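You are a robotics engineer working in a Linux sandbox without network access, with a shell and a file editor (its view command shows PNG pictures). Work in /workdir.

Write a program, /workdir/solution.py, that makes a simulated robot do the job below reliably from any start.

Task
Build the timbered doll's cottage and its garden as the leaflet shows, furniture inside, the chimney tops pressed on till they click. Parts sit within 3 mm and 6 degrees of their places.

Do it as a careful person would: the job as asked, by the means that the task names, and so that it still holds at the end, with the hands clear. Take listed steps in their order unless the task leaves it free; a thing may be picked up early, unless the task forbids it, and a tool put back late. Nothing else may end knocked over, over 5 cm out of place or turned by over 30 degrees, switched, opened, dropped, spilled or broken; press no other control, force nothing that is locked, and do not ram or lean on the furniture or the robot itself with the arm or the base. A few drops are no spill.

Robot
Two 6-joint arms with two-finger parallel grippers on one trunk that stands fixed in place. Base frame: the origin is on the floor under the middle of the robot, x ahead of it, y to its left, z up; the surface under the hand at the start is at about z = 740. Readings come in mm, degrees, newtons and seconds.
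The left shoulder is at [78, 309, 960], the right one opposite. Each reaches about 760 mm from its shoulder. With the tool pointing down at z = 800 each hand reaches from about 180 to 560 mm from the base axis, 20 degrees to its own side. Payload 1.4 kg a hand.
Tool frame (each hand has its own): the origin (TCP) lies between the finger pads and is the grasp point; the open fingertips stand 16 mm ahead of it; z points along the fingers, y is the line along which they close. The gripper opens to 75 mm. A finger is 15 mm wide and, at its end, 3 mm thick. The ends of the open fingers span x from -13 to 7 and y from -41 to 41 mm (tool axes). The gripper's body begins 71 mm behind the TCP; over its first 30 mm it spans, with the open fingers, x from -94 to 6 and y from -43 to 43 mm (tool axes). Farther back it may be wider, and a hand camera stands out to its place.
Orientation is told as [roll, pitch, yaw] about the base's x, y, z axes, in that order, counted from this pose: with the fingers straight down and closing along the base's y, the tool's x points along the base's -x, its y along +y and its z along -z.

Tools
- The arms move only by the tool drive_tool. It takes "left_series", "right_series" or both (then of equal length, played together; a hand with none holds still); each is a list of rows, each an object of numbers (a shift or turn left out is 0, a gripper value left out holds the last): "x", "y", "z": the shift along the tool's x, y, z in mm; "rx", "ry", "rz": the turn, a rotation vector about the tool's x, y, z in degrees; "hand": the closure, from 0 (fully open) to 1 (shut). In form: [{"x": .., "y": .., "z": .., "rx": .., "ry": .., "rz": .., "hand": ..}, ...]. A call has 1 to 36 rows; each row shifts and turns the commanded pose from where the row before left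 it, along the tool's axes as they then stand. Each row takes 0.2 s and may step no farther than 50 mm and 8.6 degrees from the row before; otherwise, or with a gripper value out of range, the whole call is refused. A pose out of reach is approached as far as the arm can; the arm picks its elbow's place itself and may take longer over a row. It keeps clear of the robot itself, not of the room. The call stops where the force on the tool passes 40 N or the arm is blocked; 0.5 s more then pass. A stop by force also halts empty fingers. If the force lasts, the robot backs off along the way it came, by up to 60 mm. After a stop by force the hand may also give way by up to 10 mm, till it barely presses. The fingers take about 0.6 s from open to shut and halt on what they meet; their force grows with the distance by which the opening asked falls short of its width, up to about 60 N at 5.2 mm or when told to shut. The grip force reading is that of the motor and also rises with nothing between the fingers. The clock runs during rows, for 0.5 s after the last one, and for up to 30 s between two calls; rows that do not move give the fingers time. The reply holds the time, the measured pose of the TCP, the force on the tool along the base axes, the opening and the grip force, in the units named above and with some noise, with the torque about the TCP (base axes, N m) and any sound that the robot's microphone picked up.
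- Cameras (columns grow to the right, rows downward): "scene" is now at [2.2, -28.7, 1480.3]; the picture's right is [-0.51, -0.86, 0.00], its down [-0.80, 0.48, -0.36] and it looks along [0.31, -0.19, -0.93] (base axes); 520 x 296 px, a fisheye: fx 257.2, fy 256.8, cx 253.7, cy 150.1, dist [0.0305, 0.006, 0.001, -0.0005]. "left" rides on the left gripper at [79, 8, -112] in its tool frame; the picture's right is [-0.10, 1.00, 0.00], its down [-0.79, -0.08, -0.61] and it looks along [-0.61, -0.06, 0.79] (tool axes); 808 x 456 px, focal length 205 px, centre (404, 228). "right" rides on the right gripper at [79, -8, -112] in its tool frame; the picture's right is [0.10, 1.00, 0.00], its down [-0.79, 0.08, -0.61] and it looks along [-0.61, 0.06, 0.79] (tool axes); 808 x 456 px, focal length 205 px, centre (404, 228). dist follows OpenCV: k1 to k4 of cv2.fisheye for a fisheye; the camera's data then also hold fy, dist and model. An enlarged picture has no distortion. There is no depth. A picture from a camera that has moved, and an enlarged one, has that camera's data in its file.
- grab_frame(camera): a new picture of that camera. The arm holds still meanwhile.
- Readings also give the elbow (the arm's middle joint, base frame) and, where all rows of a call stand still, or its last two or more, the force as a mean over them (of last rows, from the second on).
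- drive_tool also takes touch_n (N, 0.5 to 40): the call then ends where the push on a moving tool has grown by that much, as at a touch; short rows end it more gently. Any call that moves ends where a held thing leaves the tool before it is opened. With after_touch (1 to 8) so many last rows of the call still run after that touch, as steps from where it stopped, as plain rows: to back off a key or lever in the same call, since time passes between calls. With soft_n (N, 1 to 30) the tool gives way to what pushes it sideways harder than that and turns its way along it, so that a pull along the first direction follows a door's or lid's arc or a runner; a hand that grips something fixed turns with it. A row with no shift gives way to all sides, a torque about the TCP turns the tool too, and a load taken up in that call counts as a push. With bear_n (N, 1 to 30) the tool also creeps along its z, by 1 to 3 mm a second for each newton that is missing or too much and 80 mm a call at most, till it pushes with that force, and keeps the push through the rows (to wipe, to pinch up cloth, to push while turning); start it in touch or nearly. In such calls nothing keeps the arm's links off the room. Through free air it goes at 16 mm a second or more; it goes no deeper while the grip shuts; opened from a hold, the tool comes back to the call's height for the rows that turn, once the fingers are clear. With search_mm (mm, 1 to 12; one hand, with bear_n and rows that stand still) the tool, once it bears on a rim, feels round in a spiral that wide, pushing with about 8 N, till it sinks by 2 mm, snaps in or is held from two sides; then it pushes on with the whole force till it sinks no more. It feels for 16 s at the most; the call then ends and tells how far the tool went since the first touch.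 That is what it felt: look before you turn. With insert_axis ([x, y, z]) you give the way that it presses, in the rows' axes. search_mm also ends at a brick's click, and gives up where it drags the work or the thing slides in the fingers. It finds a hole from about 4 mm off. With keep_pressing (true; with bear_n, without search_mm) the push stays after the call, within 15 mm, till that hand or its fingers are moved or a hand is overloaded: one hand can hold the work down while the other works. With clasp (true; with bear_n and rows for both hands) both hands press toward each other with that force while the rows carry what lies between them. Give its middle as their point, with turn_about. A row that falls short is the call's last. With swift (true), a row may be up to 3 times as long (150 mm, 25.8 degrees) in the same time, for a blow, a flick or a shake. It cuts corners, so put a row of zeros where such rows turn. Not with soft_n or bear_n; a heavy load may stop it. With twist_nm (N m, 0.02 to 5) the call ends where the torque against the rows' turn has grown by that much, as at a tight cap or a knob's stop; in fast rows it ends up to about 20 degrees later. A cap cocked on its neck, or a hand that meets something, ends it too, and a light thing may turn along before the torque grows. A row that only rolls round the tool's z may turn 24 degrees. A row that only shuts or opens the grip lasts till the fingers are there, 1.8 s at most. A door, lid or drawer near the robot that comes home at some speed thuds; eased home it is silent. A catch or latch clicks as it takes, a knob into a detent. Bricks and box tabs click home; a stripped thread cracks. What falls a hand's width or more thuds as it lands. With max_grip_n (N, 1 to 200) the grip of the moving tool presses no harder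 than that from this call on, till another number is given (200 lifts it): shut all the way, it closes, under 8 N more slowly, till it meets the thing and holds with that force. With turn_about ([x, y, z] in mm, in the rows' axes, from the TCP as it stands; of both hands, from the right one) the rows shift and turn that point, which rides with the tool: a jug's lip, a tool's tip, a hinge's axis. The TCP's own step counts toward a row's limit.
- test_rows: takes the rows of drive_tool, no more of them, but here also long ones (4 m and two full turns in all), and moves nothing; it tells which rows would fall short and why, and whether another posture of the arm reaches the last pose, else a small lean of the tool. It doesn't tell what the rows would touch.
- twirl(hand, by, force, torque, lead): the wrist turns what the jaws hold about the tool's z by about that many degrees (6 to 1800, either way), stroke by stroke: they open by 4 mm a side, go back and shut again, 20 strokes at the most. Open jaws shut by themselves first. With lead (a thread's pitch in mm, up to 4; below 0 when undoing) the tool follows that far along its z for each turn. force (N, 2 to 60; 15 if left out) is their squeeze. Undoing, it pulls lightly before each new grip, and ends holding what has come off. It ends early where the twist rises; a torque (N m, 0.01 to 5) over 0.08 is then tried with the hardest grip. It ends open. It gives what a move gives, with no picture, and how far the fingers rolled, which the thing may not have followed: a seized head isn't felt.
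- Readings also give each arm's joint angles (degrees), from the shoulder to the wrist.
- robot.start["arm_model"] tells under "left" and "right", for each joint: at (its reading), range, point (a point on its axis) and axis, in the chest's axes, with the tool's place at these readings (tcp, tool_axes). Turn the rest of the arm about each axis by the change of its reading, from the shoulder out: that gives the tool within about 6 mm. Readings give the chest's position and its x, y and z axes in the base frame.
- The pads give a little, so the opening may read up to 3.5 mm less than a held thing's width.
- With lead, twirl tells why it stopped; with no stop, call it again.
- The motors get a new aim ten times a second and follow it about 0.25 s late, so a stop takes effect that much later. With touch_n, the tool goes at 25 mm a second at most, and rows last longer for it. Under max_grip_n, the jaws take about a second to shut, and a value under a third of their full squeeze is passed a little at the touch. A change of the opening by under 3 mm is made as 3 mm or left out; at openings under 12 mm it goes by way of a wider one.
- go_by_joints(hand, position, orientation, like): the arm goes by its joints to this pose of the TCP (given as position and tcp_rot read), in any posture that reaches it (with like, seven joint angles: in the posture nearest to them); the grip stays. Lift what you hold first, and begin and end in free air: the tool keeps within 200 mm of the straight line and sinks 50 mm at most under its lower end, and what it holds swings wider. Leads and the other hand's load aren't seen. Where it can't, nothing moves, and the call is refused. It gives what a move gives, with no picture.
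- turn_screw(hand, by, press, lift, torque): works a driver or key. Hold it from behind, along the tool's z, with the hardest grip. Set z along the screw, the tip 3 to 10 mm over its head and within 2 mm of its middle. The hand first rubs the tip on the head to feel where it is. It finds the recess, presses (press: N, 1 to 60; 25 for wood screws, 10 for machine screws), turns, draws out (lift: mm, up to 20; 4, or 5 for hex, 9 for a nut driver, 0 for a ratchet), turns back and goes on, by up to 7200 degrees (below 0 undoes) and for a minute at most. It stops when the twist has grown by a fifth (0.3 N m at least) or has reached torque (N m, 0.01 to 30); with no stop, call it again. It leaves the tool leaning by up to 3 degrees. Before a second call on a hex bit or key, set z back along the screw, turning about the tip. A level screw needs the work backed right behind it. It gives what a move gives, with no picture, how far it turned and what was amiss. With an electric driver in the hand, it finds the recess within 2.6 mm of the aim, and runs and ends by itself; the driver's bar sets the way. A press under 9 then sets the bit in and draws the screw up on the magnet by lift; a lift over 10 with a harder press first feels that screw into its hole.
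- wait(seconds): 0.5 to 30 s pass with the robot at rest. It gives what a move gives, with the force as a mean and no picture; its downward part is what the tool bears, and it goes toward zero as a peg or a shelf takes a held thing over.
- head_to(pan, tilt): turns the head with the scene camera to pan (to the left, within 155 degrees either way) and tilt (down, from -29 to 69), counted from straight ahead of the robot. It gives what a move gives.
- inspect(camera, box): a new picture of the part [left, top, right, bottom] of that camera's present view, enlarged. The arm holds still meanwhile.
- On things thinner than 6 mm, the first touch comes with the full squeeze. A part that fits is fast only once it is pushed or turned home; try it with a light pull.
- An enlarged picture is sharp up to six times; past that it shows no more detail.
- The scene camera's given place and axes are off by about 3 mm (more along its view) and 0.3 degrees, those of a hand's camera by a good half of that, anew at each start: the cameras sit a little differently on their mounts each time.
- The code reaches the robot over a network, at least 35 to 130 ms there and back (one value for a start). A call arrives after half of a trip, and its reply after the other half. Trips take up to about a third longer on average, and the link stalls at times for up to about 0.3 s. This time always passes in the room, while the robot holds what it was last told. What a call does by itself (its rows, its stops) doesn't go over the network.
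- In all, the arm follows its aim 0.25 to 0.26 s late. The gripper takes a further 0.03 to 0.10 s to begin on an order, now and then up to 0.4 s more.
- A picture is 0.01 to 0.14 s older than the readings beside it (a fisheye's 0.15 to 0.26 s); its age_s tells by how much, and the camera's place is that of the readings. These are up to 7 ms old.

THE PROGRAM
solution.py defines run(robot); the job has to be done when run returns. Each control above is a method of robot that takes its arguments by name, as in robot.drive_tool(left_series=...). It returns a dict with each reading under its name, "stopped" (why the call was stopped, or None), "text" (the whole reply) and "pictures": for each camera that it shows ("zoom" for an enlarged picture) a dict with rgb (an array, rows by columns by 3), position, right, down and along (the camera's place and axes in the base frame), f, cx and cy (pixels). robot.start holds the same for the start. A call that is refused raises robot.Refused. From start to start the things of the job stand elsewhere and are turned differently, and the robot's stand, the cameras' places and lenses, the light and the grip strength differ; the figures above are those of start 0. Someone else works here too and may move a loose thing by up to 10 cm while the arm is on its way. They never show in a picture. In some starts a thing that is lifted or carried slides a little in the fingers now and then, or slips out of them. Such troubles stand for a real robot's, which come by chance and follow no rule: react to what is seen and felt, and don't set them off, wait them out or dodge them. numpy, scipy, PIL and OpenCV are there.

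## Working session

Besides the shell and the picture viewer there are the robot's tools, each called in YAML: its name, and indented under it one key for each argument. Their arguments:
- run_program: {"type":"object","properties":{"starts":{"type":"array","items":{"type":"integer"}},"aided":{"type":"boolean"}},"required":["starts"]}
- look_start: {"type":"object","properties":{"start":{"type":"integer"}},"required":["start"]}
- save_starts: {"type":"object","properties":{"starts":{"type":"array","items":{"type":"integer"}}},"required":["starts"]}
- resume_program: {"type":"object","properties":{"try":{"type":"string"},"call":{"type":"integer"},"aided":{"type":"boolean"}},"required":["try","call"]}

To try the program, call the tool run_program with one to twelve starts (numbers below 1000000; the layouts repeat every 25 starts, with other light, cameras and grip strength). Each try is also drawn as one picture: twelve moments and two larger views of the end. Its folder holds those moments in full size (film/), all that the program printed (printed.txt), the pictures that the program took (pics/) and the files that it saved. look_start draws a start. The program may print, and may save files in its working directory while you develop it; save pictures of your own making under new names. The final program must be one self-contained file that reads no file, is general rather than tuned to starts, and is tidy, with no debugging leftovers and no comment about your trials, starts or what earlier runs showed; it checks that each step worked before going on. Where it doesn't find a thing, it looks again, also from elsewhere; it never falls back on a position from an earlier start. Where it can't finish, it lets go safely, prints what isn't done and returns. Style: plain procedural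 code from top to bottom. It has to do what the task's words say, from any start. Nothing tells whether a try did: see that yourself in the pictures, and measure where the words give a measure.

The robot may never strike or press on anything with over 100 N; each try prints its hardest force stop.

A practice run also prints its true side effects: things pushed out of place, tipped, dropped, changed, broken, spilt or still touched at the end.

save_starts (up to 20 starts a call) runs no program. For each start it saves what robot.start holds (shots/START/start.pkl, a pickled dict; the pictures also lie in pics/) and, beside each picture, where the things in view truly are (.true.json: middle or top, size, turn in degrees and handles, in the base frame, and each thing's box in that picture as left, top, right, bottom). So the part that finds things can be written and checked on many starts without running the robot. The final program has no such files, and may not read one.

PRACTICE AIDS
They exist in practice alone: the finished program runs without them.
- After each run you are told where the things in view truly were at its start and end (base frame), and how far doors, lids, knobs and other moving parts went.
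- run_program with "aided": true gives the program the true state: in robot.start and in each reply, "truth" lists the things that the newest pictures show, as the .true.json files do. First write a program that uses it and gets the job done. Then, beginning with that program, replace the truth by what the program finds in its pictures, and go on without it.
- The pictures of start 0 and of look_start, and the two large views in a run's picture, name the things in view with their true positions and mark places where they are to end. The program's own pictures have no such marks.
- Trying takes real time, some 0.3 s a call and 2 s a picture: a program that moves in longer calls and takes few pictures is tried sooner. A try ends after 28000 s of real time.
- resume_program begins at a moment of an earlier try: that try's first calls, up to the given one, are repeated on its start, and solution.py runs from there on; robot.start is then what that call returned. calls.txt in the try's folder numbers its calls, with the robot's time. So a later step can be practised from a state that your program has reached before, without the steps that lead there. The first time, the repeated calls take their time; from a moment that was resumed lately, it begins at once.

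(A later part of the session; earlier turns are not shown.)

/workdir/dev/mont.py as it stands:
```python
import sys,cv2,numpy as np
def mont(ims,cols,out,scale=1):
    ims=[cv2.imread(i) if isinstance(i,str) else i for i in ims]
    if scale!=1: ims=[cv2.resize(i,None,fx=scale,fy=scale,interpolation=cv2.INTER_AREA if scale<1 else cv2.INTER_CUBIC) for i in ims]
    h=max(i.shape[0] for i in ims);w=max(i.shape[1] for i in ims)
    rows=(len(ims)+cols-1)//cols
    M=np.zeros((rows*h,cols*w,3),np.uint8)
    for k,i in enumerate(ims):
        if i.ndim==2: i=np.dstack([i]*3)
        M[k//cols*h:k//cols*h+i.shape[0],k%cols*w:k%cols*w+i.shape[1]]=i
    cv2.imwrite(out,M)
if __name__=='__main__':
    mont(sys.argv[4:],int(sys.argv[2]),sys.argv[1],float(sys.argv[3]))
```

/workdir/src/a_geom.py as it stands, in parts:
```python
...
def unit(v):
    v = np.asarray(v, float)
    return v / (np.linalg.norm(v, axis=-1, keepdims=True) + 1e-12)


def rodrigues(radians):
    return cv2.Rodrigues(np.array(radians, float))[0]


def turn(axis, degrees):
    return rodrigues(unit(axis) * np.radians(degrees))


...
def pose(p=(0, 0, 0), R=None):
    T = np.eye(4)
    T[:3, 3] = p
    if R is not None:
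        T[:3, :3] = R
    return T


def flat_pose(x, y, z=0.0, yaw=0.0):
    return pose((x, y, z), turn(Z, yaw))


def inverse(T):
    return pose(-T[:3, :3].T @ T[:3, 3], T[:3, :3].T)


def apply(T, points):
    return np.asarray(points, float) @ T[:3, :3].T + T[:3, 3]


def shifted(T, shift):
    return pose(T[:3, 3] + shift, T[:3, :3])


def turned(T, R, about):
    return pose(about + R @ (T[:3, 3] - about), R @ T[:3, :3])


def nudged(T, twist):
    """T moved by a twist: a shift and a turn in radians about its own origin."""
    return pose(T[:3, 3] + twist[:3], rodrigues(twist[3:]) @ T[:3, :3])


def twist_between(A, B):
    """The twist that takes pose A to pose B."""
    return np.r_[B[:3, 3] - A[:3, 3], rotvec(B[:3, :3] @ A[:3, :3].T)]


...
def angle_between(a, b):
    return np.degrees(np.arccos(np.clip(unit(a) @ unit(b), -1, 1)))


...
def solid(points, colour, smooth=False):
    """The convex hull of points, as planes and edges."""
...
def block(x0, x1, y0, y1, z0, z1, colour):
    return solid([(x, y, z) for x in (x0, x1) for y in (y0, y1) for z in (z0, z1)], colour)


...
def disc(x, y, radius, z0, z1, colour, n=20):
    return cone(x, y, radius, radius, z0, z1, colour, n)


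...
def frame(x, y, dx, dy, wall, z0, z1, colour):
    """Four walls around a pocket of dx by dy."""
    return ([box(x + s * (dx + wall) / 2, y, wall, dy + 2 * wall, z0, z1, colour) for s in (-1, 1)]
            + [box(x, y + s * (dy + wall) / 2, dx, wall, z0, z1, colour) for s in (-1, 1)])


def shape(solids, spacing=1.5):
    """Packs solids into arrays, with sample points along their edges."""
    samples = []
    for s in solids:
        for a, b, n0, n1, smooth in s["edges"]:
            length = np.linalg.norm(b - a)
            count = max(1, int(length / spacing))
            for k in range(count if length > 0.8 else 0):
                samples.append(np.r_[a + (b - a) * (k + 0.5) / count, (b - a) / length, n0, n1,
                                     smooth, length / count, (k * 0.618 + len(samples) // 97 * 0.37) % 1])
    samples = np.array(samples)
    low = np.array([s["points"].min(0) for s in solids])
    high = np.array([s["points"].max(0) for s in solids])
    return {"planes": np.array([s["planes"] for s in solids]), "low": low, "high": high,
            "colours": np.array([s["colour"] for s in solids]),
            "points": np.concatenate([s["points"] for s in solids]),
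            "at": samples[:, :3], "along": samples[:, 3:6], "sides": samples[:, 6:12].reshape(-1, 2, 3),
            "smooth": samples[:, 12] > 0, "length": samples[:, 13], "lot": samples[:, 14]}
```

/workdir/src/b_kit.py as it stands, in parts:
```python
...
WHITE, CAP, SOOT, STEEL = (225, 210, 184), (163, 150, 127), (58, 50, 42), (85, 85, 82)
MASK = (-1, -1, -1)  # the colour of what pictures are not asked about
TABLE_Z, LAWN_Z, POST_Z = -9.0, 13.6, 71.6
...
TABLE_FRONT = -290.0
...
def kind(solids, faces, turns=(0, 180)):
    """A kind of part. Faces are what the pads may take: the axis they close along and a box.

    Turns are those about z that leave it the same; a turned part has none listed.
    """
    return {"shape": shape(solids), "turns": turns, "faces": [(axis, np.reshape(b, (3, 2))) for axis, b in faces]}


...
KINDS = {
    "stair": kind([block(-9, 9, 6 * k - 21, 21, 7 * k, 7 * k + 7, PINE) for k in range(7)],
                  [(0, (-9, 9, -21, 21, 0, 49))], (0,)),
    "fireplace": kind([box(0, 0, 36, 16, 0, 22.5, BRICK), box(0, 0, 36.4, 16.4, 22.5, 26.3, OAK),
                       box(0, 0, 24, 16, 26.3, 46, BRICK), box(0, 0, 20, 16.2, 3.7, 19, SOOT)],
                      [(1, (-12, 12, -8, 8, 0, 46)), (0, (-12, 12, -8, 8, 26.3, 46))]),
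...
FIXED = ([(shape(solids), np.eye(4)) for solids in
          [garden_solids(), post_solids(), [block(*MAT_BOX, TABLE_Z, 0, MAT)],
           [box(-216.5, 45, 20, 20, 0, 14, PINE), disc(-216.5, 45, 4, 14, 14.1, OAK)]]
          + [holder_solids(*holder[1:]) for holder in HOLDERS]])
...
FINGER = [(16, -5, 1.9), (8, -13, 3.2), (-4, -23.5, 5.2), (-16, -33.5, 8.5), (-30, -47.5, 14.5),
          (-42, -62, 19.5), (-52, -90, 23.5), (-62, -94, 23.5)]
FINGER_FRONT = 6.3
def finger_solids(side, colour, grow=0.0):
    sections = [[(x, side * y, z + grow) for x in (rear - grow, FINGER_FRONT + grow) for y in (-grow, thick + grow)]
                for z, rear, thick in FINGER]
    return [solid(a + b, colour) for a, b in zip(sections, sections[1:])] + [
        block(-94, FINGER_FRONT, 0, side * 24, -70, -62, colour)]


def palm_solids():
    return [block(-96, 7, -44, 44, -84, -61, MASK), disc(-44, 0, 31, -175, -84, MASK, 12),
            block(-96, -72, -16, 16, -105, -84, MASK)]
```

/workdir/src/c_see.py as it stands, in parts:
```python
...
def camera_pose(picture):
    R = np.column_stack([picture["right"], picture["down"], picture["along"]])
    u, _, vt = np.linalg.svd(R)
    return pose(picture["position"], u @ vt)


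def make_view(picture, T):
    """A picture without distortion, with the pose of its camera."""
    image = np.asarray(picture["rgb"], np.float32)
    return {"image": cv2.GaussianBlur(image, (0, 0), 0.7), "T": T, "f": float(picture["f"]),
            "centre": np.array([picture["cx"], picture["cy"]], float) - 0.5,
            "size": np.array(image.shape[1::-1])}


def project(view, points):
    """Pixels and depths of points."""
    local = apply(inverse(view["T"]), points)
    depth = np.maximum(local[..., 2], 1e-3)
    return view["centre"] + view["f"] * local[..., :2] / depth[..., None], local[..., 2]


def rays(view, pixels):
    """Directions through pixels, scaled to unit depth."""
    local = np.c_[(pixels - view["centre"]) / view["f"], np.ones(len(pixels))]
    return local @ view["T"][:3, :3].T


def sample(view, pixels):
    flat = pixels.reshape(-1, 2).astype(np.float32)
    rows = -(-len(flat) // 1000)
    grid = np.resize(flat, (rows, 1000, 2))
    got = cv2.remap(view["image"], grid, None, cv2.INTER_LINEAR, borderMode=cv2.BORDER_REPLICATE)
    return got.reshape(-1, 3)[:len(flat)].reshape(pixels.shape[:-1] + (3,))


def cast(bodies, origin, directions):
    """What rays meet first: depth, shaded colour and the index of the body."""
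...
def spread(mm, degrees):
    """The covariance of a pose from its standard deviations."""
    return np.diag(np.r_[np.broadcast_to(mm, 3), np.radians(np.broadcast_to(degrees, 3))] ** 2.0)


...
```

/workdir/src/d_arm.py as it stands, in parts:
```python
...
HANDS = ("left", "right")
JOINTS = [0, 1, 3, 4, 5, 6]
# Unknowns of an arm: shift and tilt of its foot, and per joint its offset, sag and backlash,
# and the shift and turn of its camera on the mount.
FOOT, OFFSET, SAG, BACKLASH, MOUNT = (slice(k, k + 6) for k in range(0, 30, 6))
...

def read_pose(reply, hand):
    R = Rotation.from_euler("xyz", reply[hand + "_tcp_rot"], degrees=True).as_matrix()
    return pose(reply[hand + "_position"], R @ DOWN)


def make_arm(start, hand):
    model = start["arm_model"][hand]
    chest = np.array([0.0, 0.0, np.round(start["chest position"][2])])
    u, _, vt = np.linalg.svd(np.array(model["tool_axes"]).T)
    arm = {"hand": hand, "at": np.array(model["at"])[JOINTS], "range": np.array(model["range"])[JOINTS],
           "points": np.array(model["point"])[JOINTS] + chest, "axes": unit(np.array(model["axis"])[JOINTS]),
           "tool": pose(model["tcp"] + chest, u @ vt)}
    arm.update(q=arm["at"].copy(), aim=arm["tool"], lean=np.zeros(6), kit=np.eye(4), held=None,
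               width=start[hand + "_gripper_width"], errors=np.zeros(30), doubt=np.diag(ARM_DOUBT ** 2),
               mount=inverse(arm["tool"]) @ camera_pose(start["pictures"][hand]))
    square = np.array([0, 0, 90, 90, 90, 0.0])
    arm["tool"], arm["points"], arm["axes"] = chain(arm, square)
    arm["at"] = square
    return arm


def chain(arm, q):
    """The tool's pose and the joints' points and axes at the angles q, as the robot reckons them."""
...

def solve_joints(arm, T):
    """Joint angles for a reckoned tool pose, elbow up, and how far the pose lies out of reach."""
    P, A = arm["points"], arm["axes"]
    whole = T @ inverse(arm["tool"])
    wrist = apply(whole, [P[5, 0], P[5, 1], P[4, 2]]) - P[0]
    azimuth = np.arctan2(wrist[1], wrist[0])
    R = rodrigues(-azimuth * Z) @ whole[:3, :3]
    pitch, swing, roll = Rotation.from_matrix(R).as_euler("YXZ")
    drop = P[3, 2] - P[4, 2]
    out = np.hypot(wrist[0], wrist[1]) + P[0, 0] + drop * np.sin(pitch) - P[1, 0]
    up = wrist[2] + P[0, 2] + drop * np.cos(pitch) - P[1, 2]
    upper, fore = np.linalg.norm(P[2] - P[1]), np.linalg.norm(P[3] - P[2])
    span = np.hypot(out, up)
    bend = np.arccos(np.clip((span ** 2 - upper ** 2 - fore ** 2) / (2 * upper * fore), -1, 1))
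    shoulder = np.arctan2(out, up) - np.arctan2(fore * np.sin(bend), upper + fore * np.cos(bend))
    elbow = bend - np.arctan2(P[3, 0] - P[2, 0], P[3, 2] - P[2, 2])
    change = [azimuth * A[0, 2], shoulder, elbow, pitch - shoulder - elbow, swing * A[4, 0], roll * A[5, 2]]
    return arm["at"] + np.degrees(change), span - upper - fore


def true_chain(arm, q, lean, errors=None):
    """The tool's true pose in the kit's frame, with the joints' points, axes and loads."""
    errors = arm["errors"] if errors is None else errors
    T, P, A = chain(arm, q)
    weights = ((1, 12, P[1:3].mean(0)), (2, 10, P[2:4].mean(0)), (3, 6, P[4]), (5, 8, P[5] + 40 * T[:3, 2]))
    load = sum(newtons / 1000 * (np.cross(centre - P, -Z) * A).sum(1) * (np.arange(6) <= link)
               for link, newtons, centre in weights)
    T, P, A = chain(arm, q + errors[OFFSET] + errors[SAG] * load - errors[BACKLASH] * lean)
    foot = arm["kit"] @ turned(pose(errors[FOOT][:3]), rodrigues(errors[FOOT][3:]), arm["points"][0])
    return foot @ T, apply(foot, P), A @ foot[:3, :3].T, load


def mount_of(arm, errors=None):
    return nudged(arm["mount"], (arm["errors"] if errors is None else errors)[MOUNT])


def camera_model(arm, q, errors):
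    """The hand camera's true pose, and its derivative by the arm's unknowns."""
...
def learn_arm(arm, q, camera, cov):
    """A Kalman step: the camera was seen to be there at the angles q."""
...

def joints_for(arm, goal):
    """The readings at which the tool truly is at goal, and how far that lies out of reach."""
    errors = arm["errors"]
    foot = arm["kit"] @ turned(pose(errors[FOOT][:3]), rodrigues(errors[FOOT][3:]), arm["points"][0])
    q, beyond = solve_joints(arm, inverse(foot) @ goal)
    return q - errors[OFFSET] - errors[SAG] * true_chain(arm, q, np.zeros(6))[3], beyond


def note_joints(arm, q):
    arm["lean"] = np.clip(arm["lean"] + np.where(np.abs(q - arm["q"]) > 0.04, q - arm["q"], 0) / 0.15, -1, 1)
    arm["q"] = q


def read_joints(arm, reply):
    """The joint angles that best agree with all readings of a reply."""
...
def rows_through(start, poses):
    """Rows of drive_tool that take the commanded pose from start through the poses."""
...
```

```bash
cd /workdir; python3 - <<'E'
s=open('src/a_geom.py').read()
s=s.replace('''def shape(solids, spacing=1.5):''','''def skin(solids, spacing):
    """Points all over the surface of solids, their corners among them."""
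    found = [s["points"] for s in solids]
    for s in solids:
        for a, b, c in s["points"][ConvexHull(s["points"]).simplices]:
            n = int(2 * max(np.linalg.norm(b - a), np.linalg.norm(c - a)) / spacing) + 1
            u, v = np.mgrid[:n + 1, :n + 1].reshape(2, -1, 1) / n
            found.append((a + u * (b - a) + v * (c - a))[(u + v)[:, 0] < 1.001])
    points = np.concatenate(found)
    return points[np.unique(np.round(points / spacing), axis=0, return_index=True)[1]]


def shape(solids, spacing=1.5):''')
open('src/a_geom.py','w').write(s)

s=open('src/b_kit.py').read()
s=s.replace('''    return {"shape": shape(solids), "turns": turns, "faces": [(axis, np.reshape(b, (3, 2))) for axis, b in faces]}''',
'''    form = shape(solids)
    size = np.ptp(form["points"], axis=0).max()
    return {"shape": form, "skin": skin(solids, max(2.5, size / 25)), "size": size, "turns": turns,
            "middle": (form["points"].min(0) + form["points"].max(0)) / 2,
            "faces": [(axis, np.reshape(b, (3, 2))) for axis, b in faces]}''')
s=s[:s.index('def palm_solids')]+'''PALM = [block(-96, 7, -44, 44, -84, -61, MASK), disc(-44, 0, 31, -175, -84, MASK, 12),
        block(-96, -72, -16, 16, -105, -84, MASK), block(-15, 75, -14, 14, -126, -114, MASK),
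        block(70, 102, -23, 23, -135, -102, MASK)]
LINKS = [block(-42, 42, -45, 45, 60, 309, MASK), block(-55, 55, -45, 45, -45, 292, MASK),
         block(-88, 35, -42, 42, -38, 106, MASK)]
WRIST = np.array([-44, 0, -166.3])

FINGER_SHAPES = [shape(finger_solids(side, STEEL)[:-1]) for side in (-1, 1)]
FINGER_MASKS = [shape(finger_solids(side, MASK, 0.7), 50) for side in (-1, 1)]
PALM_MASK, LINK_MASKS = shape(PALM, 50), [shape([link], 50) for link in LINKS]
FINGER_SKIN = np.r_[skin(finger_solids(1, MASK)[:3], 2.5), skin(finger_solids(1, MASK)[3:], 7)]
PALM_SKIN, LINK_SKINS = skin(PALM, 16), [skin([link], 40) for link in LINKS]

# Where the arms must not go: the table, the leaning leaflet behind the mat, and the room's right side.
ROOM = shape([block(TABLE_FRONT, 900, -900, 900, -200, TABLE_Z, MASK), block(-900, 900, -900, -665, -200, 900, MASK),
              solid([(x, y, z) for y in (-290, 290) for x, z in ((78, TABLE_Z), (240, 270), (400, 270), (400, TABLE_Z))], MASK)], 999)
# The robot's platform and the mast of its head, in the base frame.
TRUNK = shape([block(-300, 160, -420, 420, 500, 895, MASK), block(-300, 40, -70, 70, 895, 1600, MASK)], 999)
'''
open('src/b_kit.py','w').write(s)

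s=open('src/d_arm.py').read()
a=s.index('def solve_joints');b=s.index('def true_chain')
s=s[:a]+'''def solve_joints(arm, T):
    """Joint angles for reckoned tool poses, elbow up, and how far the poses lie out of reach."""
    P, A = arm["points"], arm["axes"]
    whole = T @ inverse(arm["tool"])
    R = whole[..., :3, :3]
    wrist = R @ [P[5, 0], P[5, 1], P[4, 2]] + whole[..., :3, 3] - P[0]
    azimuth = np.arctan2(wrist[..., 1], wrist[..., 0])
    c, s = np.cos(azimuth)[..., None], np.sin(azimuth)[..., None]
    radial, across = c * R[..., 0, :] + s * R[..., 1, :], c * R[..., 1, :] - s * R[..., 0, :]
    pitch, swing = np.arctan2(radial[..., 2], R[..., 2, 2]), -np.arcsin(np.clip(across[..., 2], -1, 1))
    roll = np.arctan2(across[..., 0], across[..., 1])
    drop = P[3, 2] - P[4, 2]
    out = np.hypot(wrist[..., 0], wrist[..., 1]) + P[0, 0] + drop * np.sin(pitch) - P[1, 0]
    up = wrist[..., 2] + P[0, 2] + drop * np.cos(pitch) - P[1, 2]
    upper, fore = np.linalg.norm(P[2] - P[1]), np.linalg.norm(P[3] - P[2])
    span = np.hypot(out, up)
    bend = np.arccos(np.clip((span ** 2 - upper ** 2 - fore ** 2) / (2 * upper * fore), -1, 1))
    shoulder = np.arctan2(out, up) - np.arctan2(fore * np.sin(bend), upper + fore * np.cos(bend))
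    elbow = bend - np.arctan2(P[3, 0] - P[2, 0], P[3, 2] - P[2, 2])
    change = [azimuth * A[0, 2], shoulder, elbow, pitch - shoulder - elbow, swing * A[4, 0], roll * A[5, 2]]
    return arm["at"] + np.degrees(np.stack(change, -1)), span - upper - fore


def foot_of(arm, errors):
    return arm["kit"] @ turned(pose(errors[FOOT][:3]), rodrigues(errors[FOOT][3:]), arm["points"][0])


'''+s[b:]
s=s.replace('''    foot = arm["kit"] @ turned(pose(errors[FOOT][:3]), rodrigues(errors[FOOT][3:]), arm["points"][0])
    return foot @ T''','''    foot = foot_of(arm, errors)
    return foot @ T''')
a=s.index('def joints_for');b=s.index('def note_joints')
s=s[:a]+'''def rough_joints(arm, goals):
    """The readings at which the tool is near true poses, and a cost that is infinite out of reach."""
    q, beyond = solve_joints(arm, inverse(foot_of(arm, arm["errors"])) @ goals)
    q = q - arm["errors"][OFFSET]
    room = np.minimum(q - arm["range"][:, 0], arm["range"][:, 1] - q)
    room[..., 2] = np.minimum(room[..., 2], q[..., 2] - STRAIGHT_ELBOW)
    room[..., 4] -= 8
    cost = (np.clip(1 - (room - 6) / 16, 0, None) ** 2).sum(-1)
    return q, np.where((room.min(-1) > 6) & (beyond < 0), cost, np.inf)


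def joints_for(arm, goal):
    """The readings at which the tool truly is at goal."""
    q = rough_joints(arm, goal)[0]
    return q - arm["errors"][SAG] * true_chain(arm, q, np.zeros(6))[3]


def tool_of(arm):
    return true_chain(arm, arm["q"], arm["lean"])[0]


'''+s[b:]
s=s.replace('''JOINTS = [0, 1, 3, 4, 5, 6]
''','''JOINTS = [0, 1, 3, 4, 5, 6]
STRAIGHT_ELBOW = 22.0
''')
open('src/d_arm.py','w').write(s)
E
cat > src/e_plan.py <<'E'


# ---------------------------------------------------------------------------
# Planning: clearances, paths and grips
# ---------------------------------------------------------------------------

TRAVEL_ROOM = 14.0  # what a travelling arm keeps clear, as it trails its command
LEVERS = np.radians([700, 700, 480, 300, 230, 170.0])  # millimetres per degree of each joint, at the most


def other_hand(hand):
    return HANDS[1 - HANDS.index(hand)]


def link_poses(T, points, axes):
    ends = [points[1], points[2], points[3], apply(T, WRIST)]
    along = [unit(b - a) for a, b in zip(ends, ends[1:])]
    return [pose(a, np.column_stack([np.cross(axes[2], z), axes[2], z])) for a, z in zip(ends, along)]


def finger_poses(T, width):
    return [T @ pose((0, side * max(width, 0) / 2, 0)) for side in (-1, 1)]


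def arm_bodies(arm, q=None):
    T, P, A, _ = true_chain(arm, arm["q"] if q is None else q, arm["lean"])
    return ([(PALM_MASK, T)] + list(zip(FINGER_MASKS, finger_poses(T, arm["width"])))
            + list(zip(LINK_MASKS, link_poses(T, P, A))))


def part_pose(job, part):
    return tool_of(job["arms"][part["hand"]]) @ part["in hand"] if part["hand"] else part["T"]


def part_bodies(job, without=()):
    return [(KINDS[part["kind"]]["shape"], part_pose(job, part)) for part in job["parts"]
            if (part["hand"] or part["T"] is not None) and not any(part is other for other in without)]


def obstacles(bodies):
    """The planes and bounding boxes of all solids of bodies, in the kit's frame."""
    planes, low, high = [], [], []
    for form, T in bodies:
        planes.append(form["planes"] @ inverse(T))
        middle, half = apply(T, (form["low"] + form["high"]) / 2), (form["high"] - form["low"]) / 2 @ np.abs(T[:3, :3].T)
        low.append(middle - half)
        high.append(middle + half)
    return np.concatenate(planes), np.concatenate(low), np.concatenate(high)


def surroundings(job, hand, without=(), other_arm=True):
    """What an arm and its load have to keep clear of."""
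    arm = job["arms"][hand]
    return obstacles(FIXED + [(ROOM, np.eye(4)), (TRUNK, arm["kit"])] + part_bodies(job, [arm["held"], *without])
                     + arm_bodies(job["arms"][other_hand(hand)]) * other_arm)


def clearance(around, points, limit):
    """The least distance from points to the obstacles, up to limit; negative inside of them."""
    planes, low, high = around
    near = np.flatnonzero((low < points.max(0) + limit).all(1) & (high > points.min(0) - limit).all(1))
    apart = 0.0
    for k in range(3):
        apart = apart + np.maximum(np.maximum(low[near, k] - points[:, k, None], points[:, k, None] - high[near, k]), 0) ** 2
    i, j = np.nonzero(apart < limit ** 2)
    if not len(i):
        return limit
    distance = (np.einsum("ijk,ik->ij", planes[near[j], :, :3], points[i]) + planes[near[j], :, 3]).max(1)
    return min(limit, np.where(apart[i, j] > 0, np.maximum(distance, np.sqrt(apart[i, j])), distance).min())


def finger_points(T, width):
    points = FINGER_SKIN + [0, width / 2, 0]
    return apply(T, np.r_[points, points * [1, -1, 1]])


def arm_clearance(arm, around, q, width, limit, load=None):
    """How clear the arm is at the angles q; its palm and links are given some room of their own."""
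    T, P, A, _ = true_chain(arm, q, np.zeros(6))
    least = clearance(around, finger_points(T, width), limit)
    if load is not None:
        least = clearance(around, apply(T, load), max(least, 0.1)) if least > 0 else least
    for points in [apply(T, PALM_SKIN)] + [apply(L, link) for L, link in zip(link_poses(T, P, A), LINK_SKINS)]:
        if least > 0:
            least = min(least, clearance(around, points, least + 5) - 5)
    return least


def load_of(arm):
    part = arm["held"]
    return apply(part["in hand"], KINDS[part["kind"]]["skin"]) if part else None


def way_is_clear(room_at, a, b):
    """Walks from the angles a to b in steps that the clearance found allows."""
    length, done = np.linalg.norm((b - a) * LEVERS) + 1e-6, 0.0
    while done < 1:
        room = room_at(a + (b - a) * done)
        if room < 0:
            return False
        done += (room + 7) / length
    return True


def plan_path(job, hand, goal):
    """Joint angles to pass on the way to goal, or None."""
    arm, around = job["arms"][hand], surroundings(job, hand)
    start, load = arm["q"], load_of(arm)
    ends = [min(TRAVEL_ROOM, arm_clearance(arm, around, q, arm["width"], TRAVEL_ROOM, load) - 1) for q in (start, goal)]

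    def room_at(q):
        needed = min(end + 0.25 * np.linalg.norm((q - at) * LEVERS) for end, at in zip(ends, (start, goal)))
        return arm_clearance(arm, around, q, arm["width"], 36, load) - min(needed, TRAVEL_ROOM)

    if ends[1] < 0:
        return None
    if way_is_clear(room_at, start, goal):
        return [goal]
    low, high = arm["range"][:, 0] + 8, arm["range"][:, 1] - 8
    low[2], low[4], high[4] = STRAIGHT_ELBOW + 8, 20, 160
    trees = [[(start, [])], [(goal, [])]]
    for attempt in range(400):
        mine, theirs = trees[attempt % 2], trees[1 - attempt % 2]
        q, trail = mine[job["dice"].integers(len(mine))]
        lift = np.array([0, -1.0, 0.3, 0.7, 0, 0]) * job["dice"].uniform(4, 30)
        new = np.clip(q + lift + job["dice"].normal(0, min(2 + attempt / 4, 22), 6), low, high)
        if room_at(new) < 0 or not way_is_clear(room_at, q, new):
            continue
        mine.append((new, trail + [q]))
        for there, rest in sorted(theirs, key=lambda node: np.linalg.norm((node[0] - new) * LEVERS))[:2]:
            if way_is_clear(room_at, new, there):
                path = trail + [q, new, there] + rest[::-1]
                return (path[::-1] if attempt % 2 else path)[1:]
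    return None


def grips_of(kind):
    """All ways to take a kind of part: the tool's poses in its frame, the widths and the costs."""
    if "grips" in kind:
        return kind["grips"]
    inside, grips = obstacles([(kind["shape"], np.eye(4))]), []
    heights, rears = np.array(FINGER)[::-1, :2].T
    for axis, bounds in kind["faces"]:
        normal, width = np.eye(3)[axis], np.ptp(bounds[axis])
        ticks = [[b.mean()] if k == axis else np.arange(b[0] + 0.75, b[1], 1.5) for k, b in enumerate(bounds)]
        face = np.stack(np.meshgrid(*ticks), -1).reshape(-1, 3)
        surface = face + normal * (width / 2 - 0.2)
        face = face[(surface @ inside[0][..., :3].transpose(0, 2, 1) + inside[0][:, None, :, 3]).max(2).min(0) < 0.8]
        pitch = np.clip(np.ptp(bounds, axis=1) / 8, 3, 12)
        cell = np.round((face - bounds.mean(1)) / pitch)
        for spot in np.unique(cell, axis=0) * pitch + bounds.mean(1):
            for angle in range(0, 360, 12):
                for side in (1, -1):
                    z = turn(normal, angle) @ np.roll(normal, 1)
                    R = np.column_stack([np.cross(side * normal, z), side * normal, z])
                    G = pose(spot - 10 * z, R)
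                    x, _, depth = ((face - G[:3, 3]) @ R).T
                    pad = face[(depth < 15) & (depth > -15) & (x < FINGER_FRONT - 1) & (x > np.interp(depth, heights, rears) + 1)]
                    if len(pad) < 8 or depth.min() < -40:
                        continue
                    span = np.linalg.norm(pad.std(0))
                    lever = np.linalg.norm((pad.mean(0) - kind["middle"])[:2])
                    grips.append((G, width, (4.5 / span) ** 2 + lever / 18 + max(0, -depth.min() - 5) / 40))
    kind["grips"] = dict(zip(("G", "width", "cost"), (np.array(column) for column in zip(*grips))))
    return kind["grips"]


def variants(kind, T):
    """The poses that put a part where T does."""
    return np.array([T @ flat_pose(0, 0, 0, angle) for angle in kind["turns"] or range(0, 360, 15)])


def stance_costs(arm, tools):
    """What speaks against tool poses, before obstacles are looked at in full."""
    cost = np.maximum(rough_joints(arm, tools)[1], rough_joints(arm, pose((0, 0, 45)) @ tools)[1])
    corners = np.array([[x, y, z, 1] for y in (-1, 1) for x, y, z in
                        ((6, 4 * y, 16), (-5, 4 * y, 16), (-94, 40 * y, -58), (100, 22 * y, -104), (-44, 45 * y, -200))])
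    lowest = (tools[..., 2, :] @ corners.T).min(-1)
    tilt = np.degrees(np.arccos(np.clip(-tools[..., 2, 2], -1, 1)))
    return np.where(lowest > TABLE_Z, cost + (tilt / 50) ** 2 + 8 * tools[..., 2, 1] ** 2, np.inf)
E
cat > dev/t.py <<'E'
from lib import *
st=pickle.load(open('shots/0/start.pkl','rb'))
a=make_arm(st,'right')
q=np.array([20,10,80,30,70,40.]);print(solve_joints(a,chain(a,q)[0]),solve_joints(a,np.array([chain(a,q)[0]]*2)))
a=make_arm(st,'left');print(solve_joints(a,chain(a,q)[0]))
print(len(FINGER_SKIN),len(PALM_SKIN),[len(l) for l in LINK_SKINS],{k:len(v['skin']) for k,v in KINDS.items()})
for k,v in KINDS.items():
    t=time.time();g=grips_of(v);print(k,len(g['G']),round(time.time()-t,2),np.percentile(g['cost'],[0,10,50]))
E
python3 dev/t.py
```

```text
(array([19.99, 10.01, 79.99, 30.  , 69.99, 39.99]), np.float64(-83.77860607687052)) (array([[19.99, 10.01, 79.99, 30.  , 69.99, 39.99],
       [19.99, 10.01, 79.99, 30.  , 69.99, 39.99]]), array([-83.78, -83.78]))
(array([20.  , 10.01, 79.97, 30.02, 70.  , 40.  ]), np.float64(-83.7554181790199))
775 258 [65, 74, 54] {'stair': 1232, 'fireplace': 1094, 'side wall': 1223, 'long wall': 300, 'door': 859, 'window': 1080, 'loft': 978, 'cot': 600, 'gable': 580, 'roof': 1389, 'chimney': 653, 'pot': 152, 'barrel': 484, 'tree': 801, 'fence': 811}
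stair 3171 0.27 [0.33 0.74 1.24]
fireplace 7360 0.57 [0.36 0.52 0.88]
side wall 3136 0.44 [0.41 1.11 1.96]
long wall 2575 0.64 [0.64 1.61 3.35]
door 4322 0.4 [0.33 0.67 1.09]
window 4104 0.42 [0.32 0.79 1.28]
loft 4860 0.38 [0.26 0.68 1.12]
cot 2098 0.15 [0.3  0.63 1.19]
gable 2437 0.26 [0.32 0.84 1.6 ]
roof 2180 0.24 [0.52 1.24 3.01]
chimney 8340 0.61 [0.31 0.51 0.94]
pot 167 0.02 [1.1  1.1  1.36]
barrel 167 0.02 [1.1  1.1  1.36]
tree 394 0.04 [0.26 0.44 0.82]
fence 4296 0.4 [0.33 0.91 1.56]
```

```bash
cd /workdir; sed -i 's/if len(pad) < 8 or depth.min() < -40:/if len(pad) < (10 if kind["turns"] else 5) or depth.min() < -40:/' src/e_plan.py
cat >> src/e_plan.py <<'E'


def stance_room(arm, around, T, width, heights=(0, 10, 25, 45)):
    """The clearance of the arm while its tool comes straight down to T."""
    least = 6.0
    for height in heights:
        if least > 0.8:
            least = arm_clearance(arm, around, rough_joints(arm, shifted(T, height * Z))[0], width, least)
    return least


def room_cost(room):
    return ((6 - room) / 3) ** 2 if room > 0.8 else np.inf


def choose_grip(job, part, source, targets, hands=HANDS, tries=150):
    """The best way for one hand to take a part at source and to set it down at one of the targets."""
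    kind = KINDS[part["kind"]]
    grips, options, arounds = grips_of(kind), [], {}
    itself = obstacles([(kind["shape"], np.eye(4))])
    picks, places = variants(kind, source), np.concatenate([variants(kind, T) for T in targets])
    for hand in hands:
        arm = job["arms"][hand]
        pick, place = (stance_costs(arm, poses[None] @ grips["G"][:, None]) for poses in (picks, places))
        total = grips["cost"] + pick.min(1) + place.min(1)
        options += [(total[g], hand, g, pick[g], place[g]) for g in np.flatnonzero(np.isfinite(total))]
        arounds[hand] = surroundings(job, hand, [part], other_arm=False)
    best = {"cost": np.inf}
    for bound, hand, g, pick, place in sorted(options, key=lambda option: option[0]):
        G, width, arm = grips["G"][g], grips["width"][g], job["arms"][hand]
        if bound > best["cost"] or tries < 0 and best["cost"] < np.inf:
            break
        if min(clearance(itself, finger_points(G, width + 2), 1) + 1, clearance(itself, apply(G, PALM_SKIN), 8) - 6) < 1.1:
            continue
        tries -= 1
        option = {"cost": grips["cost"][g], "hand": hand, "G": G, "width": width}
        for name, poses, costs, opening in (("place", places, place, width + 5), ("pick", picks, pick, width + 12)):
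            found = (np.inf, None)
            for k in np.argsort(costs)[:6]:
                if costs[k] < found[0]:
                    cost = costs[k] + room_cost(stance_room(arm, arounds[hand], poses[k] @ G, opening))
                    found = (cost, poses[k]) if cost < found[0] else found
            option["cost"] += found[0]
            option[name] = found[1]
            if option["cost"] >= best["cost"]:
                break
        best = option if option["cost"] < best["cost"] else best
    return best if best["cost"] < np.inf else None
E
cat > dev/world.py <<'E'
from lib import *
import json
OFF=pickle.load(open('/workdir/dev/OFF.pkl','rb'))
NAMES={'stair flight':'stair','brick fireplace':'fireplace','loft floor':'loft','attic cot':'cot','slate roof':'roof','chimney stack':'chimney'}
def truth(s):
    th={}
    for f in glob.glob(f'/workdir/shots/{s}/pics/*.true.json'):
        for t in json.load(open(f))['things']: th[t['name']]=t
    return th
def fake_job(s):
    st=pickle.load(open(f'/workdir/shots/{s}/start.pkl','rb'));K=OFF[s]
    job={'arms':{h:make_arm(st,h) for h in HANDS},'dice':np.random.default_rng(0),'parts':[]}
    for a in job['arms'].values(): a['kit']=pose(-K)
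    hold=list(HOLDERS);th=truth(s)
    for k,goal,depth in STEPS:
        p={'kind':k,'goal':goal,'depth':depth,'T':None,'hand':None}
        for h in hold:
            if h[0]==k: p['T']=flat_pose(h[1],h[2]);hold.remove(h);break
        for n,kk in NAMES.items():
            if kk==k and n in th:
                t=th[n];c=np.array(t['centre'])-K;p['T']=flat_pose(c[0],c[1],0 if t['foot_top_z'][0]>745 or t['tilt'] else -9,t['yaw']+(90 if k!='fireplace' else 90))
        job['parts'].append(p)
    return job
E
cat > dev/t.py <<'E'
from world import *
seen=set()
for s in range(20):
    job=fake_job(s);out=[];t=time.time()
    for p in job['parts']:
        if p['T'] is not None:
            b=choose_grip(job,p,p['T'],[p['goal']])
            tilt=lambda T:angle_between(T[:3,2],-Z)
            out.append(p['kind'][:4]+':'+(f"{b['hand'][0]}{b['cost']:.0f}/{tilt(b['place']@b['G']):.0f}" if b else 'NONE'))
        p['T']=p['goal']
    print(s,OFF[s][:2].round(),' '.join(out),round(time.time()-t),flush=True)
E
python3 dev/t.py
```

```text
0 [594. -80.] stai:NONE fire:NONE long:NONE side:NONE side:l3/42 door:NONE wind:NONE wind:r3/42 loft:r2/36 cot:NONE gabl:r2/42 gabl:r1/30 roof:NONE chim:r2/36 fenc:r1/18 fenc:r1/18 6
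1 [544.  70.] stai:l7/6 fire:l1/24 long:NONE side:l1/30 side:l1/18 door:l3/30 wind:l1/30 wind:l1/18 loft:l1/24 cot:NONE gabl:l1/30 gabl:r1/30 roof:r5/66 chim:r3/48 fenc:l1/6 fenc:l1/6 2
2 [594. -80.] stai:NONE fire:NONE long:NONE side:NONE side:l3/42 door:NONE wind:NONE wind:r3/42 loft:r2/36 cot:NONE gabl:r2/42 gabl:r1/30 roof:NONE chim:r2/36 fenc:r1/18 fenc:r1/18 1
3 [494.  70.] stai:l2/6 fire:l1/12 long:l2/18 side:l1/18 side:l1/6 door:l2/6 wind:l1/6 wind:l1/6 loft:l1/12 cot:l5/6 gabl:l1/18 gabl:r1/30 roof:NONE chim:r2/42 fenc:l1/6 fenc:l1/6 2
4 [494. -30.] stai:l1/30 fire:l2/36 long:l3/42 side:l2/42 side:l1/18 door:l3/18 wind:l1/30 wind:l1/18 loft:NONE cot:NONE gabl:r1/30 gabl:r1/18 roof:NONE chim:r2/18 fenc:l1/6 fenc:r1/6 1
5 [444. -80.] stai:l1/18 fire:l1/30 long:l2/30 side:r1/18 side:l1/6 door:l3/30 wind:l1/30 wind:r1/6 loft:r2/24 cot:r4/6 gabl:r1/18 gabl:r1/6 roof:r1/6 chim:r1/18 fenc:r1/6 fenc:r1/6 2
6 [494.  20.] stai:NONE fire:l1/24 long:l2/30 side:l1/30 side:l1/6 door:l2/6 wind:l1/18 wind:l1/6 loft:NONE cot:NONE gabl:l1/30 gabl:r1/18 roof:NONE chim:r2/24 fenc:l1/6 fenc:r1/6 2
7 [594. -80.] stai:NONE fire:r1/24 long:NONE side:NONE side:l3/42 door:NONE wind:NONE wind:r3/42 loft:r2/36 cot:NONE gabl:r2/42 gabl:r1/30 roof:NONE chim:r2/36 fenc:r1/18 fenc:r1/18 1
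8 [444. -80.] stai:r2/42 fire:l1/30 long:l2/30 side:r1/18 side:l1/6 door:l3/18 wind:l1/30 wind:r1/6 loft:NONE cot:NONE gabl:r1/18 gabl:r1/6 roof:r1/6 chim:r1/18 fenc:r1/6 fenc:r1/6 3
9 [544. -30.] stai:l4/42 fire:NONE long:NONE side:r4/42 side:l1/30 door:l3/30 wind:l3/42 wind:l1/30 loft:l2/36 cot:NONE gabl:r2/42 gabl:r1/18 roof:NONE chim:r2/36 fenc:l1/6 fenc:r1/6 2
10 [544. -80.] stai:NONE fire:l5/48 long:l8/66 side:r3/42 side:l1/30 door:l4/42 wind:l5/54 wind:r1/30 loft:r1/24 cot:NONE gabl:r1/30 gabl:r1/18 roof:r6/30 chim:r2/24 fenc:r1/6 fenc:r1/6 2
11 [494. -80.] stai:NONE fire:l3/48 long:l4/42 side:r1/30 side:l1/18 door:l3/30 wind:l3/42 wind:r1/18 loft:r1/12 cot:r5/18 gabl:r1/18 gabl:r1/18 roof:r2/18 chim:r1/18 fenc:r1/6 fenc:r1/6 2
12 [594.  20.] stai:NONE fire:NONE long:NONE side:l5/42 side:l2/30 door:NONE wind:l6/54 wind:l5/18 loft:l2/36 cot:NONE gabl:l4/42 gabl:r3/30 roof:NONE chim:r3/48 fenc:l1/6 fenc:r1/18 2
13 [494. -30.] stai:l1/30 fire:r0/12 long:l3/42 side:l2/42 side:l1/18 door:l3/30 wind:l1/30 wind:l1/18 loft:NONE cot:NONE gabl:r1/30 gabl:r1/18 roof:r2/30 chim:r1/30 fenc:l1/6 fenc:r1/6 1
14 [ 444. -130.] stai:r4/6 fire:l2/42 long:r3/30 side:r1/6 side:r1/18 door:l3/30 wind:r2/30 wind:r1/6 loft:l2/36 cot:r5/6 gabl:r1/18 gabl:r1/6 roof:r1/6 chim:r1/18 fenc:r1/6 fenc:r1/6 2
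15 [544. -30.] stai:NONE fire:l3/48 long:NONE side:r4/42 side:l1/30 door:l3/30 wind:l3/42 wind:l1/30 loft:l2/36 cot:NONE gabl:r2/42 gabl:r1/18 roof:NONE chim:r2/36 fenc:l1/6 fenc:r1/6 2
16 [544.  20.] stai:l8/18 fire:l2/36 long:NONE side:l2/42 side:l1/18 door:l3/30 wind:l1/30 wind:l1/18 loft:l2/24 cot:NONE gabl:l2/42 gabl:r1/30 roof:r5/54 chim:r2/36 fenc:l1/6 fenc:r1/6 1
17 [544. -80.] stai:NONE fire:r3/48 long:l8/66 side:r3/42 side:l1/30 door:l5/42 wind:l5/54 wind:r1/30 loft:r1/24 cot:NONE gabl:r1/30 gabl:r1/18 roof:NONE chim:r2/24 fenc:r1/6 fenc:r1/6 2
18 [ 544. -130.] stai:NONE fire:r2/36 long:NONE side:r1/30 side:l2/42 door:l6/54 wind:r5/54 wind:r1/18 loft:r1/24 cot:NONE gabl:r1/30 gabl:r1/18 roof:NONE chim:r2/24 fenc:r1/6 fenc:r1/6 2
19 [544. -30.] stai:NONE fire:r1/24 long:NONE side:r4/42 side:l1/30 door:l3/30 wind:l3/42 wind:l1/30 loft:NONE cot:NONE gabl:r2/42 gabl:r1/18 roof:NONE chim:r2/36 fenc:l1/6 fenc:r1/6 2
```

```bash
cd /workdir
cat > src/f_move.py <<'E'


# ---------------------------------------------------------------------------
# Moving
# ---------------------------------------------------------------------------

FRICTION = np.array([0.3, 0.8, 0.6, 0.5, 0.4, 0.35])  # degrees by which a joint lags its command
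FULL_OPENING = 75.0


class Mishap(Exception):
    """A step did not go as planned and has to be thought over."""


def note_reply(job, reply):
    for hand, arm in job["arms"].items():
        note_joints(arm, read_joints(arm, reply))
        arm["width"], arm["force"] = reply[hand + "_gripper_width"], np.array(reply[hand + "_force"])
    job["reply"] = reply


def send_rows(job, hand, rows, **options):
    arm = job["arms"][hand]
    for first in range(0, len(rows), 36):
        reply = job["robot"].drive_tool(**{hand + "_series": rows[first:first + 36]}, **options)
        note_reply(job, reply)
        if reply["stopped"]:
            arm["aim"] = chain(arm, arm["q"])[0]
            break
    return reply


def drive(job, hand, commands, still=1, opening=None, **options):
    """Commands the joints to pass through these angles, one row each."""
    arm = job["arms"][hand]
    poses = [chain(arm, q)[0] for q in commands]
    rows = rows_through(arm["aim"], poses) + [{"x": 0.0} for _ in range(still)]
    if opening is not None:
        rows[0]["hand"] = float(np.clip(1 - opening / FULL_OPENING, 0, 1))
    arm["aim"] = poses[-1] if poses else arm["aim"]
    return send_rows(job, hand, rows, **options)


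def command_of(arm):
    return solve_joints(arm, arm["aim"])[0]


def ramp(a, b, count):
    return [a + (b - a) * (k + 1) / count for k in range(count)]


def eased(a, b, pace):
    """Joint angles from a to b that start and end gently, at most pace millimetres apart."""
    count = int(1.5 * max(np.linalg.norm((b - a) * LEVERS) / pace, np.abs(b - a).max() / 8)) + 1
    return [a + (b - a) * (3 - 2 * s) * s * s for s in np.arange(1, count + 1) / count]


def travel(job, hand, goal, opening=None):
    """Takes the arm to the angles goal through free air."""
    arm = job["arms"][hand]
    path = plan_path(job, hand, goal)
    if path is None:
        raise Mishap(f"no clear way for the {hand} arm")
    path = [command_of(arm)] + [q + arm["droop"] for q in path]
    commands = [q for a, b in zip(path, path[1:]) for q in eased(a, b, 45 if arm["held"] else 70)]
    if drive(job, hand, commands, opening=opening)["stopped"]:
        raise Mishap(f"the {hand} arm was stopped: {job['reply']['stopped']}")


def set_opening(job, hand, opening, **options):
    return drive(job, hand, [], opening=opening, **options)
E
cat > src/g_look.py <<'E'


# ---------------------------------------------------------------------------
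# Looking
# ---------------------------------------------------------------------------

def scenery(job, without=()):
    """All that is known to be there; the fixed bodies come first."""
    return FIXED + part_bodies(job, without) + [body for arm in job["arms"].values() for body in arm_bodies(arm)]


def set_gain(view, bodies):
    """Estimates the picture's brightness and colour cast from the known bodies in it."""
    pixels = np.mgrid[5:view["size"][0]:18, 5:view["size"][1]:18].reshape(2, -1).T.astype(float)
    _, colour, which = cast(bodies, view["T"][:3, 3], rays(view, pixels))
    known = (which >= 0) & (colour[:, 0] > 0)
    if known.sum() > 20:
        view["gain"] = np.median(sample(view, pixels[known]) / colour[known], axis=0).clip(0.15, 4)


def zoom_box(pixels, size, least):
    """A box of the picture around pixels, shaped like least and no smaller."""
    pixels = np.clip(pixels, 0, size)
    half = np.minimum(np.array(least) / 2 * max(1.0, (np.ptp(pixels, axis=0) / least).max()), size / 2)
    middle = np.clip((pixels.min(0) + pixels.max(0)) / 2, half, size - half)
    return [int(v) for v in np.r_[middle - half, middle + half]]


def hand_picture(job, hand, points=None):
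    """A view from a hand's camera, enlarged around points if there are any, as the arm's model places it."""
    arm = job["arms"][hand]
    T = camera_model(arm, arm["q"], arm["errors"])[0]
    if points is None:
        return make_view(job["robot"].grab_frame(camera=hand)["pictures"][hand], T)
    wide = dict(arm["lens"], T=T)
    box = zoom_box(project(wide, points)[0], wide["size"], wide["size"] / 6)
    return make_view(job["robot"].inspect(camera=hand, box=box)["pictures"]["zoom"], T)


def look(job, hand, points=None):
    """Takes a view with a hand's camera and places it by the fixed things in it, which teaches the arm's model."""
    arm, view, bodies = job["arms"][hand], hand_picture(job, hand, points), scenery(job)
    H = camera_model(arm, arm["q"], arm["errors"])[1]
    cov = H @ arm["doubt"] @ H.T + MODEL_NOISE
    set_gain(view, bodies)
    blur = view["f"] * (np.sqrt(np.trace(cov[:3, :3])) / 250 + np.sqrt(np.trace(cov[3:, 3:])))
    search = int(min(40, 2 * blur)) if blur > 5 else 0
    loose = cov + spread(3, 1)
    T, sure, found = fit([view], bodies, range(len(FIXED)), view["T"], loose, True, (8, 5, 3, 2)[not search:], search)
    view["found"] = found
    if found > 0.5:
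        learn_arm(arm, arm["q"], T, sure + MODEL_NOISE)
        view["T"] = nudged(T, sure @ np.linalg.solve(sure + cov, twist_between(T, view["T"])))
        set_gain(view, bodies)
    return view


def fisheye_pixels(picture, points):
    local = apply(inverse(camera_pose(picture)), points)
    radius = np.hypot(local[..., 0], local[..., 1]) + 1e-9
    angle = np.arctan2(radius, local[..., 2])
    bent = angle * (1 + sum(k * angle ** (2 * n + 2) for n, k in enumerate(picture["dist"])))
    return [picture["cx"], picture["cy"]] + local[..., :2] * (bent / radius)[..., None] * [picture["f"], picture["fy"]]


def scene_picture(job, points):
    """An enlarged view of points from the head's camera."""
    wide = job["overview"]
    pixels = fisheye_pixels(wide, apply(job["kit"] @ inverse(job["eye"]), points))
    box = zoom_box(pixels, np.array(np.shape(wide["rgb"])[1::-1]), (86, 86))
    picture = job["robot"].inspect(camera="scene", box=box)["pictures"]["zoom"]
    view = make_view(picture, job["eye"] @ inverse(job["kit"]) @ camera_pose(picture))
    set_gain(view, scenery(job))
    return view


def box_corners(low, high):
    return np.array([(x, y, z) for x in (low[0], high[0]) for y in (low[1], high[1]) for z in (low[2], high[2])], float)


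def find_kit(job):
    """Finds the lawn, and by it the kit's frame."""
    robot = job["robot"]
    note_reply(job, robot.head_to(pan=0, tilt=60))
    job["overview"] = wide = robot.grab_frame(camera="scene")["pictures"]["scene"]
    grid = np.stack(np.meshgrid(np.arange(150, 900, 3.0), np.arange(-500, 500, 3.0), [762.0], indexing="ij"), -1)[:, :, 0]
    plan = cv2.remap(np.asarray(wide["rgb"], np.float32), fisheye_pixels(wide, grid).astype(np.float32), None, cv2.INTER_LINEAR)
    green = np.log(plan[..., 1] + 10) - np.log(plan[..., [0, 2]] + 10).mean(-1)
    lawn = (green > np.median(green) + 0.2).astype(np.float32)
    score = 2 * cv2.boxFilter(lawn, -1, (83, 57), normalize=False) - cv2.boxFilter(lawn, -1, (95, 69), normalize=False)
    job["kit"] = pose(grid[np.unravel_index(score.argmax(), score.shape)] + [28, 0, -LAWN_Z])
    view = scene_picture(job, box_corners((-200, -180, 0), (70, 180, 70)))
    T, _, found = fit([view], FIXED, range(len(FIXED)), view["T"], spread(15, 1.5), True, (8, 5, 3, 2), 20)
    job["kit"] = job["kit"] @ view["T"] @ inverse(T)
    for arm in job["arms"].values():
        arm["kit"] = inverse(job["kit"])
    return found > 0.5


def view_candidates(arm, target):
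    """Tool poses from which the hand's camera sees target above its fingers, and the camera's places."""
    azimuth, elevation, distance, roll = (a.ravel() for a in np.meshgrid(
        np.arange(0, 360, 15), (25, 40, 55, 70, 85), (170, 230, 300, 380), np.arange(0, 360, 30)))
    frames = Rotation.from_euler("ZYZ", np.c_[azimuth, 90 + elevation, roll], degrees=True).as_matrix()
    places = target - frames[:, :, 2] * distance[:, None]
    tools = []
    for raised in (-14, -30):
        cameras = np.tile(np.eye(4), (len(frames), 1, 1))
        cameras[:, :3, :3], cameras[:, :3, 3] = frames @ turn(X, raised), places
        tools.append(cameras @ inverse(mount_of(arm)))
    return np.concatenate(tools), np.tile(places, (2, 1))


def go_to_view(job, hand, points, dislike, keep_off=()):
    """Takes a hand to where its camera sees points; dislike rates directions from them. Tells whether it could."""
    arm, target = job["arms"][hand], points.mean(0)
    tools, places = view_candidates(arm, target)
    q, cost = rough_joints(arm, tools)
    away = np.linalg.norm(places - target, axis=1)
    cost = cost + dislike(unit(places - target)) + (away / 300) ** 2 + np.linalg.norm((q - arm["q"]) * LEVERS, axis=1) / 900
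    cost[(tools[:, 2, 3] < 40) | (away < 1.3 * np.ptp(points, axis=0).max())] = np.inf
    around = tuple(np.concatenate(pair) for pair in zip(surroundings(job, hand), obstacles(FIXED[:1] + list(keep_off))))
    others = FIXED + part_bodies(job) + arm_bodies(job["arms"][other_hand(hand)]) + [(TRUNK, arm["kit"])]
    options = []
    for k in np.argsort(cost)[:400]:
        if cost[k] == np.inf or options and cost[k] > min(options)[0] or len(options) > 40:
            break
        if arm_clearance(arm, around, q[k], arm["width"], 30, load_of(arm)) >= 25:
            hidden = (1 - cast(others, places[k], points - places[k])[0]) * away[k] > 3
            options.append((cost[k] + 5 * hidden.mean(), k))
    for _, k in sorted(options)[:3]:
        if plan_path(job, hand, q[k]) is not None:
            travel(job, hand, q[k])
            return True
    return False


def from_direction(direction):
    return lambda directions: 8 * (1 - directions @ unit(direction))


def calibrate_mount(job, hand):
    """Finds how the camera sits on the hand, from the open fingers in its picture."""
    arm = job["arms"][hand]
    fingers = list(zip(FINGER_SHAPES, finger_poses(np.eye(4), arm["width"])))
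    view = hand_picture(job, hand, apply(tool_of(arm), box_corners((-10, -50, -25), (10, 50, 22))))
    view["T"] = arm["mount"]
    T, _, found = fit([view], fingers + [(PALM_MASK, np.eye(4))], (0, 1), arm["mount"], spread(2, 0.02), True, (12, 8, 5, 3), 20)
    if found > 0.4:
        arm["mount"] = T
        arm["doubt"][MOUNT, MOUNT] = spread(0.3, 0.17)
    return view, found


def calibrate_arm(job, hand):
    """Looks at the cottage's base from several sides, till the arm's model foretells what is seen."""
    side = 1 if hand == "left" else -1
    base = box_corners((-110, -125, LAWN_Z), (55, 125, LAWN_Z + 5))
    for direction in ((-0.5, 0.3, 1), (-1, 0.2, 0.8), (-0.3, 1, 0.8), (-0.7, -0.3, 1), (-0.7, 0.7, 0.6), (0, 0.3, 1)):
        if go_to_view(job, hand, base, from_direction(np.multiply(direction, (1, side, 1))), job["unsure"]):
            view = look(job, hand)
            view = look(job, hand, base)
            print(hand, round(view["found"], 2), job["arms"][hand]["errors"][OFFSET])
E
python3 - <<'E'
s=open('/workdir/src/d_arm.py').read()
s=s.replace('''               mount=inverse(arm["tool"]) @ camera_pose(start["pictures"][hand]))''','''               mount=inverse(arm["tool"]) @ camera_pose(start["pictures"][hand]), droop=np.zeros(6),
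               lens=dict(make_view(start["pictures"][hand], None), image=None))''')
s=s.replace('''

def read_pose''','''MODEL_NOISE = spread(0.3, 0.07)


def read_pose''',1)
open('/workdir/src/d_arm.py','w').write(s)
E
cat > dev/exp.py <<'E'
from lib import *
import lib
def begin(robot):
    job={'robot':robot,'arms':{h:make_arm(robot.start,h) for h in HANDS},'dice':np.random.default_rng(0),'parts':[],'eye':np.eye(4),'kit':pose((520,0,749)),
         'unsure':[(shape([block(-290,80,-500,500,0,85,MASK)],999),np.eye(4))]}
    hold=list(HOLDERS)
    for k,goal,depth in STEPS:
        p={'kind':k,'goal':goal,'depth':depth,'T':None,'hand':None}
        for h in hold:
            if h[0]==k: p['T']=flat_pose(h[1],h[2]);hold.remove(h);break
        job['parts'].append(p)
    for h,s in(('left',1),('right',-1)):
        a=job['arms'][h];a['kit']=inverse(job['kit']);a['park']=solve_joints(a,pose([200,420*s,980],turn(Z,30*s)@DOWN))[0]
        drive(job,h,eased(a['q'],a['park'],70))
    print('kit',find_kit(job),job['kit'][:3,3])
    FV=[]
    for h in HANDS:
        a=job['arms'][h];m0=a['mount']
        for w in(30,0,75):
            set_opening(job,h,w);v=hand_picture(job,h,apply(tool_of(a),box_corners((-10,-50,-25),(10,50,22))));v['T']=m0;v['image']=v['image'].astype(np.uint8);FV.append((h,a['width'],v))
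        v,f=calibrate_mount(job,h);print('mount',f,twist_between(m0,a['mount'])[:3])
        calibrate_arm(job,h);travel(job,h,a['park'])
    pickle.dump(FV,open('fingers.pkl','wb'))
    return job
def save(job,name='job.pkl'): pickle.dump({k:v for k,v in job.items() if k!='robot'},open(name,'wb'))
def load(robot,path):
    job=pickle.load(open(path,'rb'));job['robot']=robot;return job
E
cat > solution.py <<'E'
import sys; sys.path.insert(0,'/workdir/dev')
from exp import *
def run(robot):
    t=time.time()
    job=begin(robot);save(job);print(time.time()-t)
E
```

```text
(no output)
```

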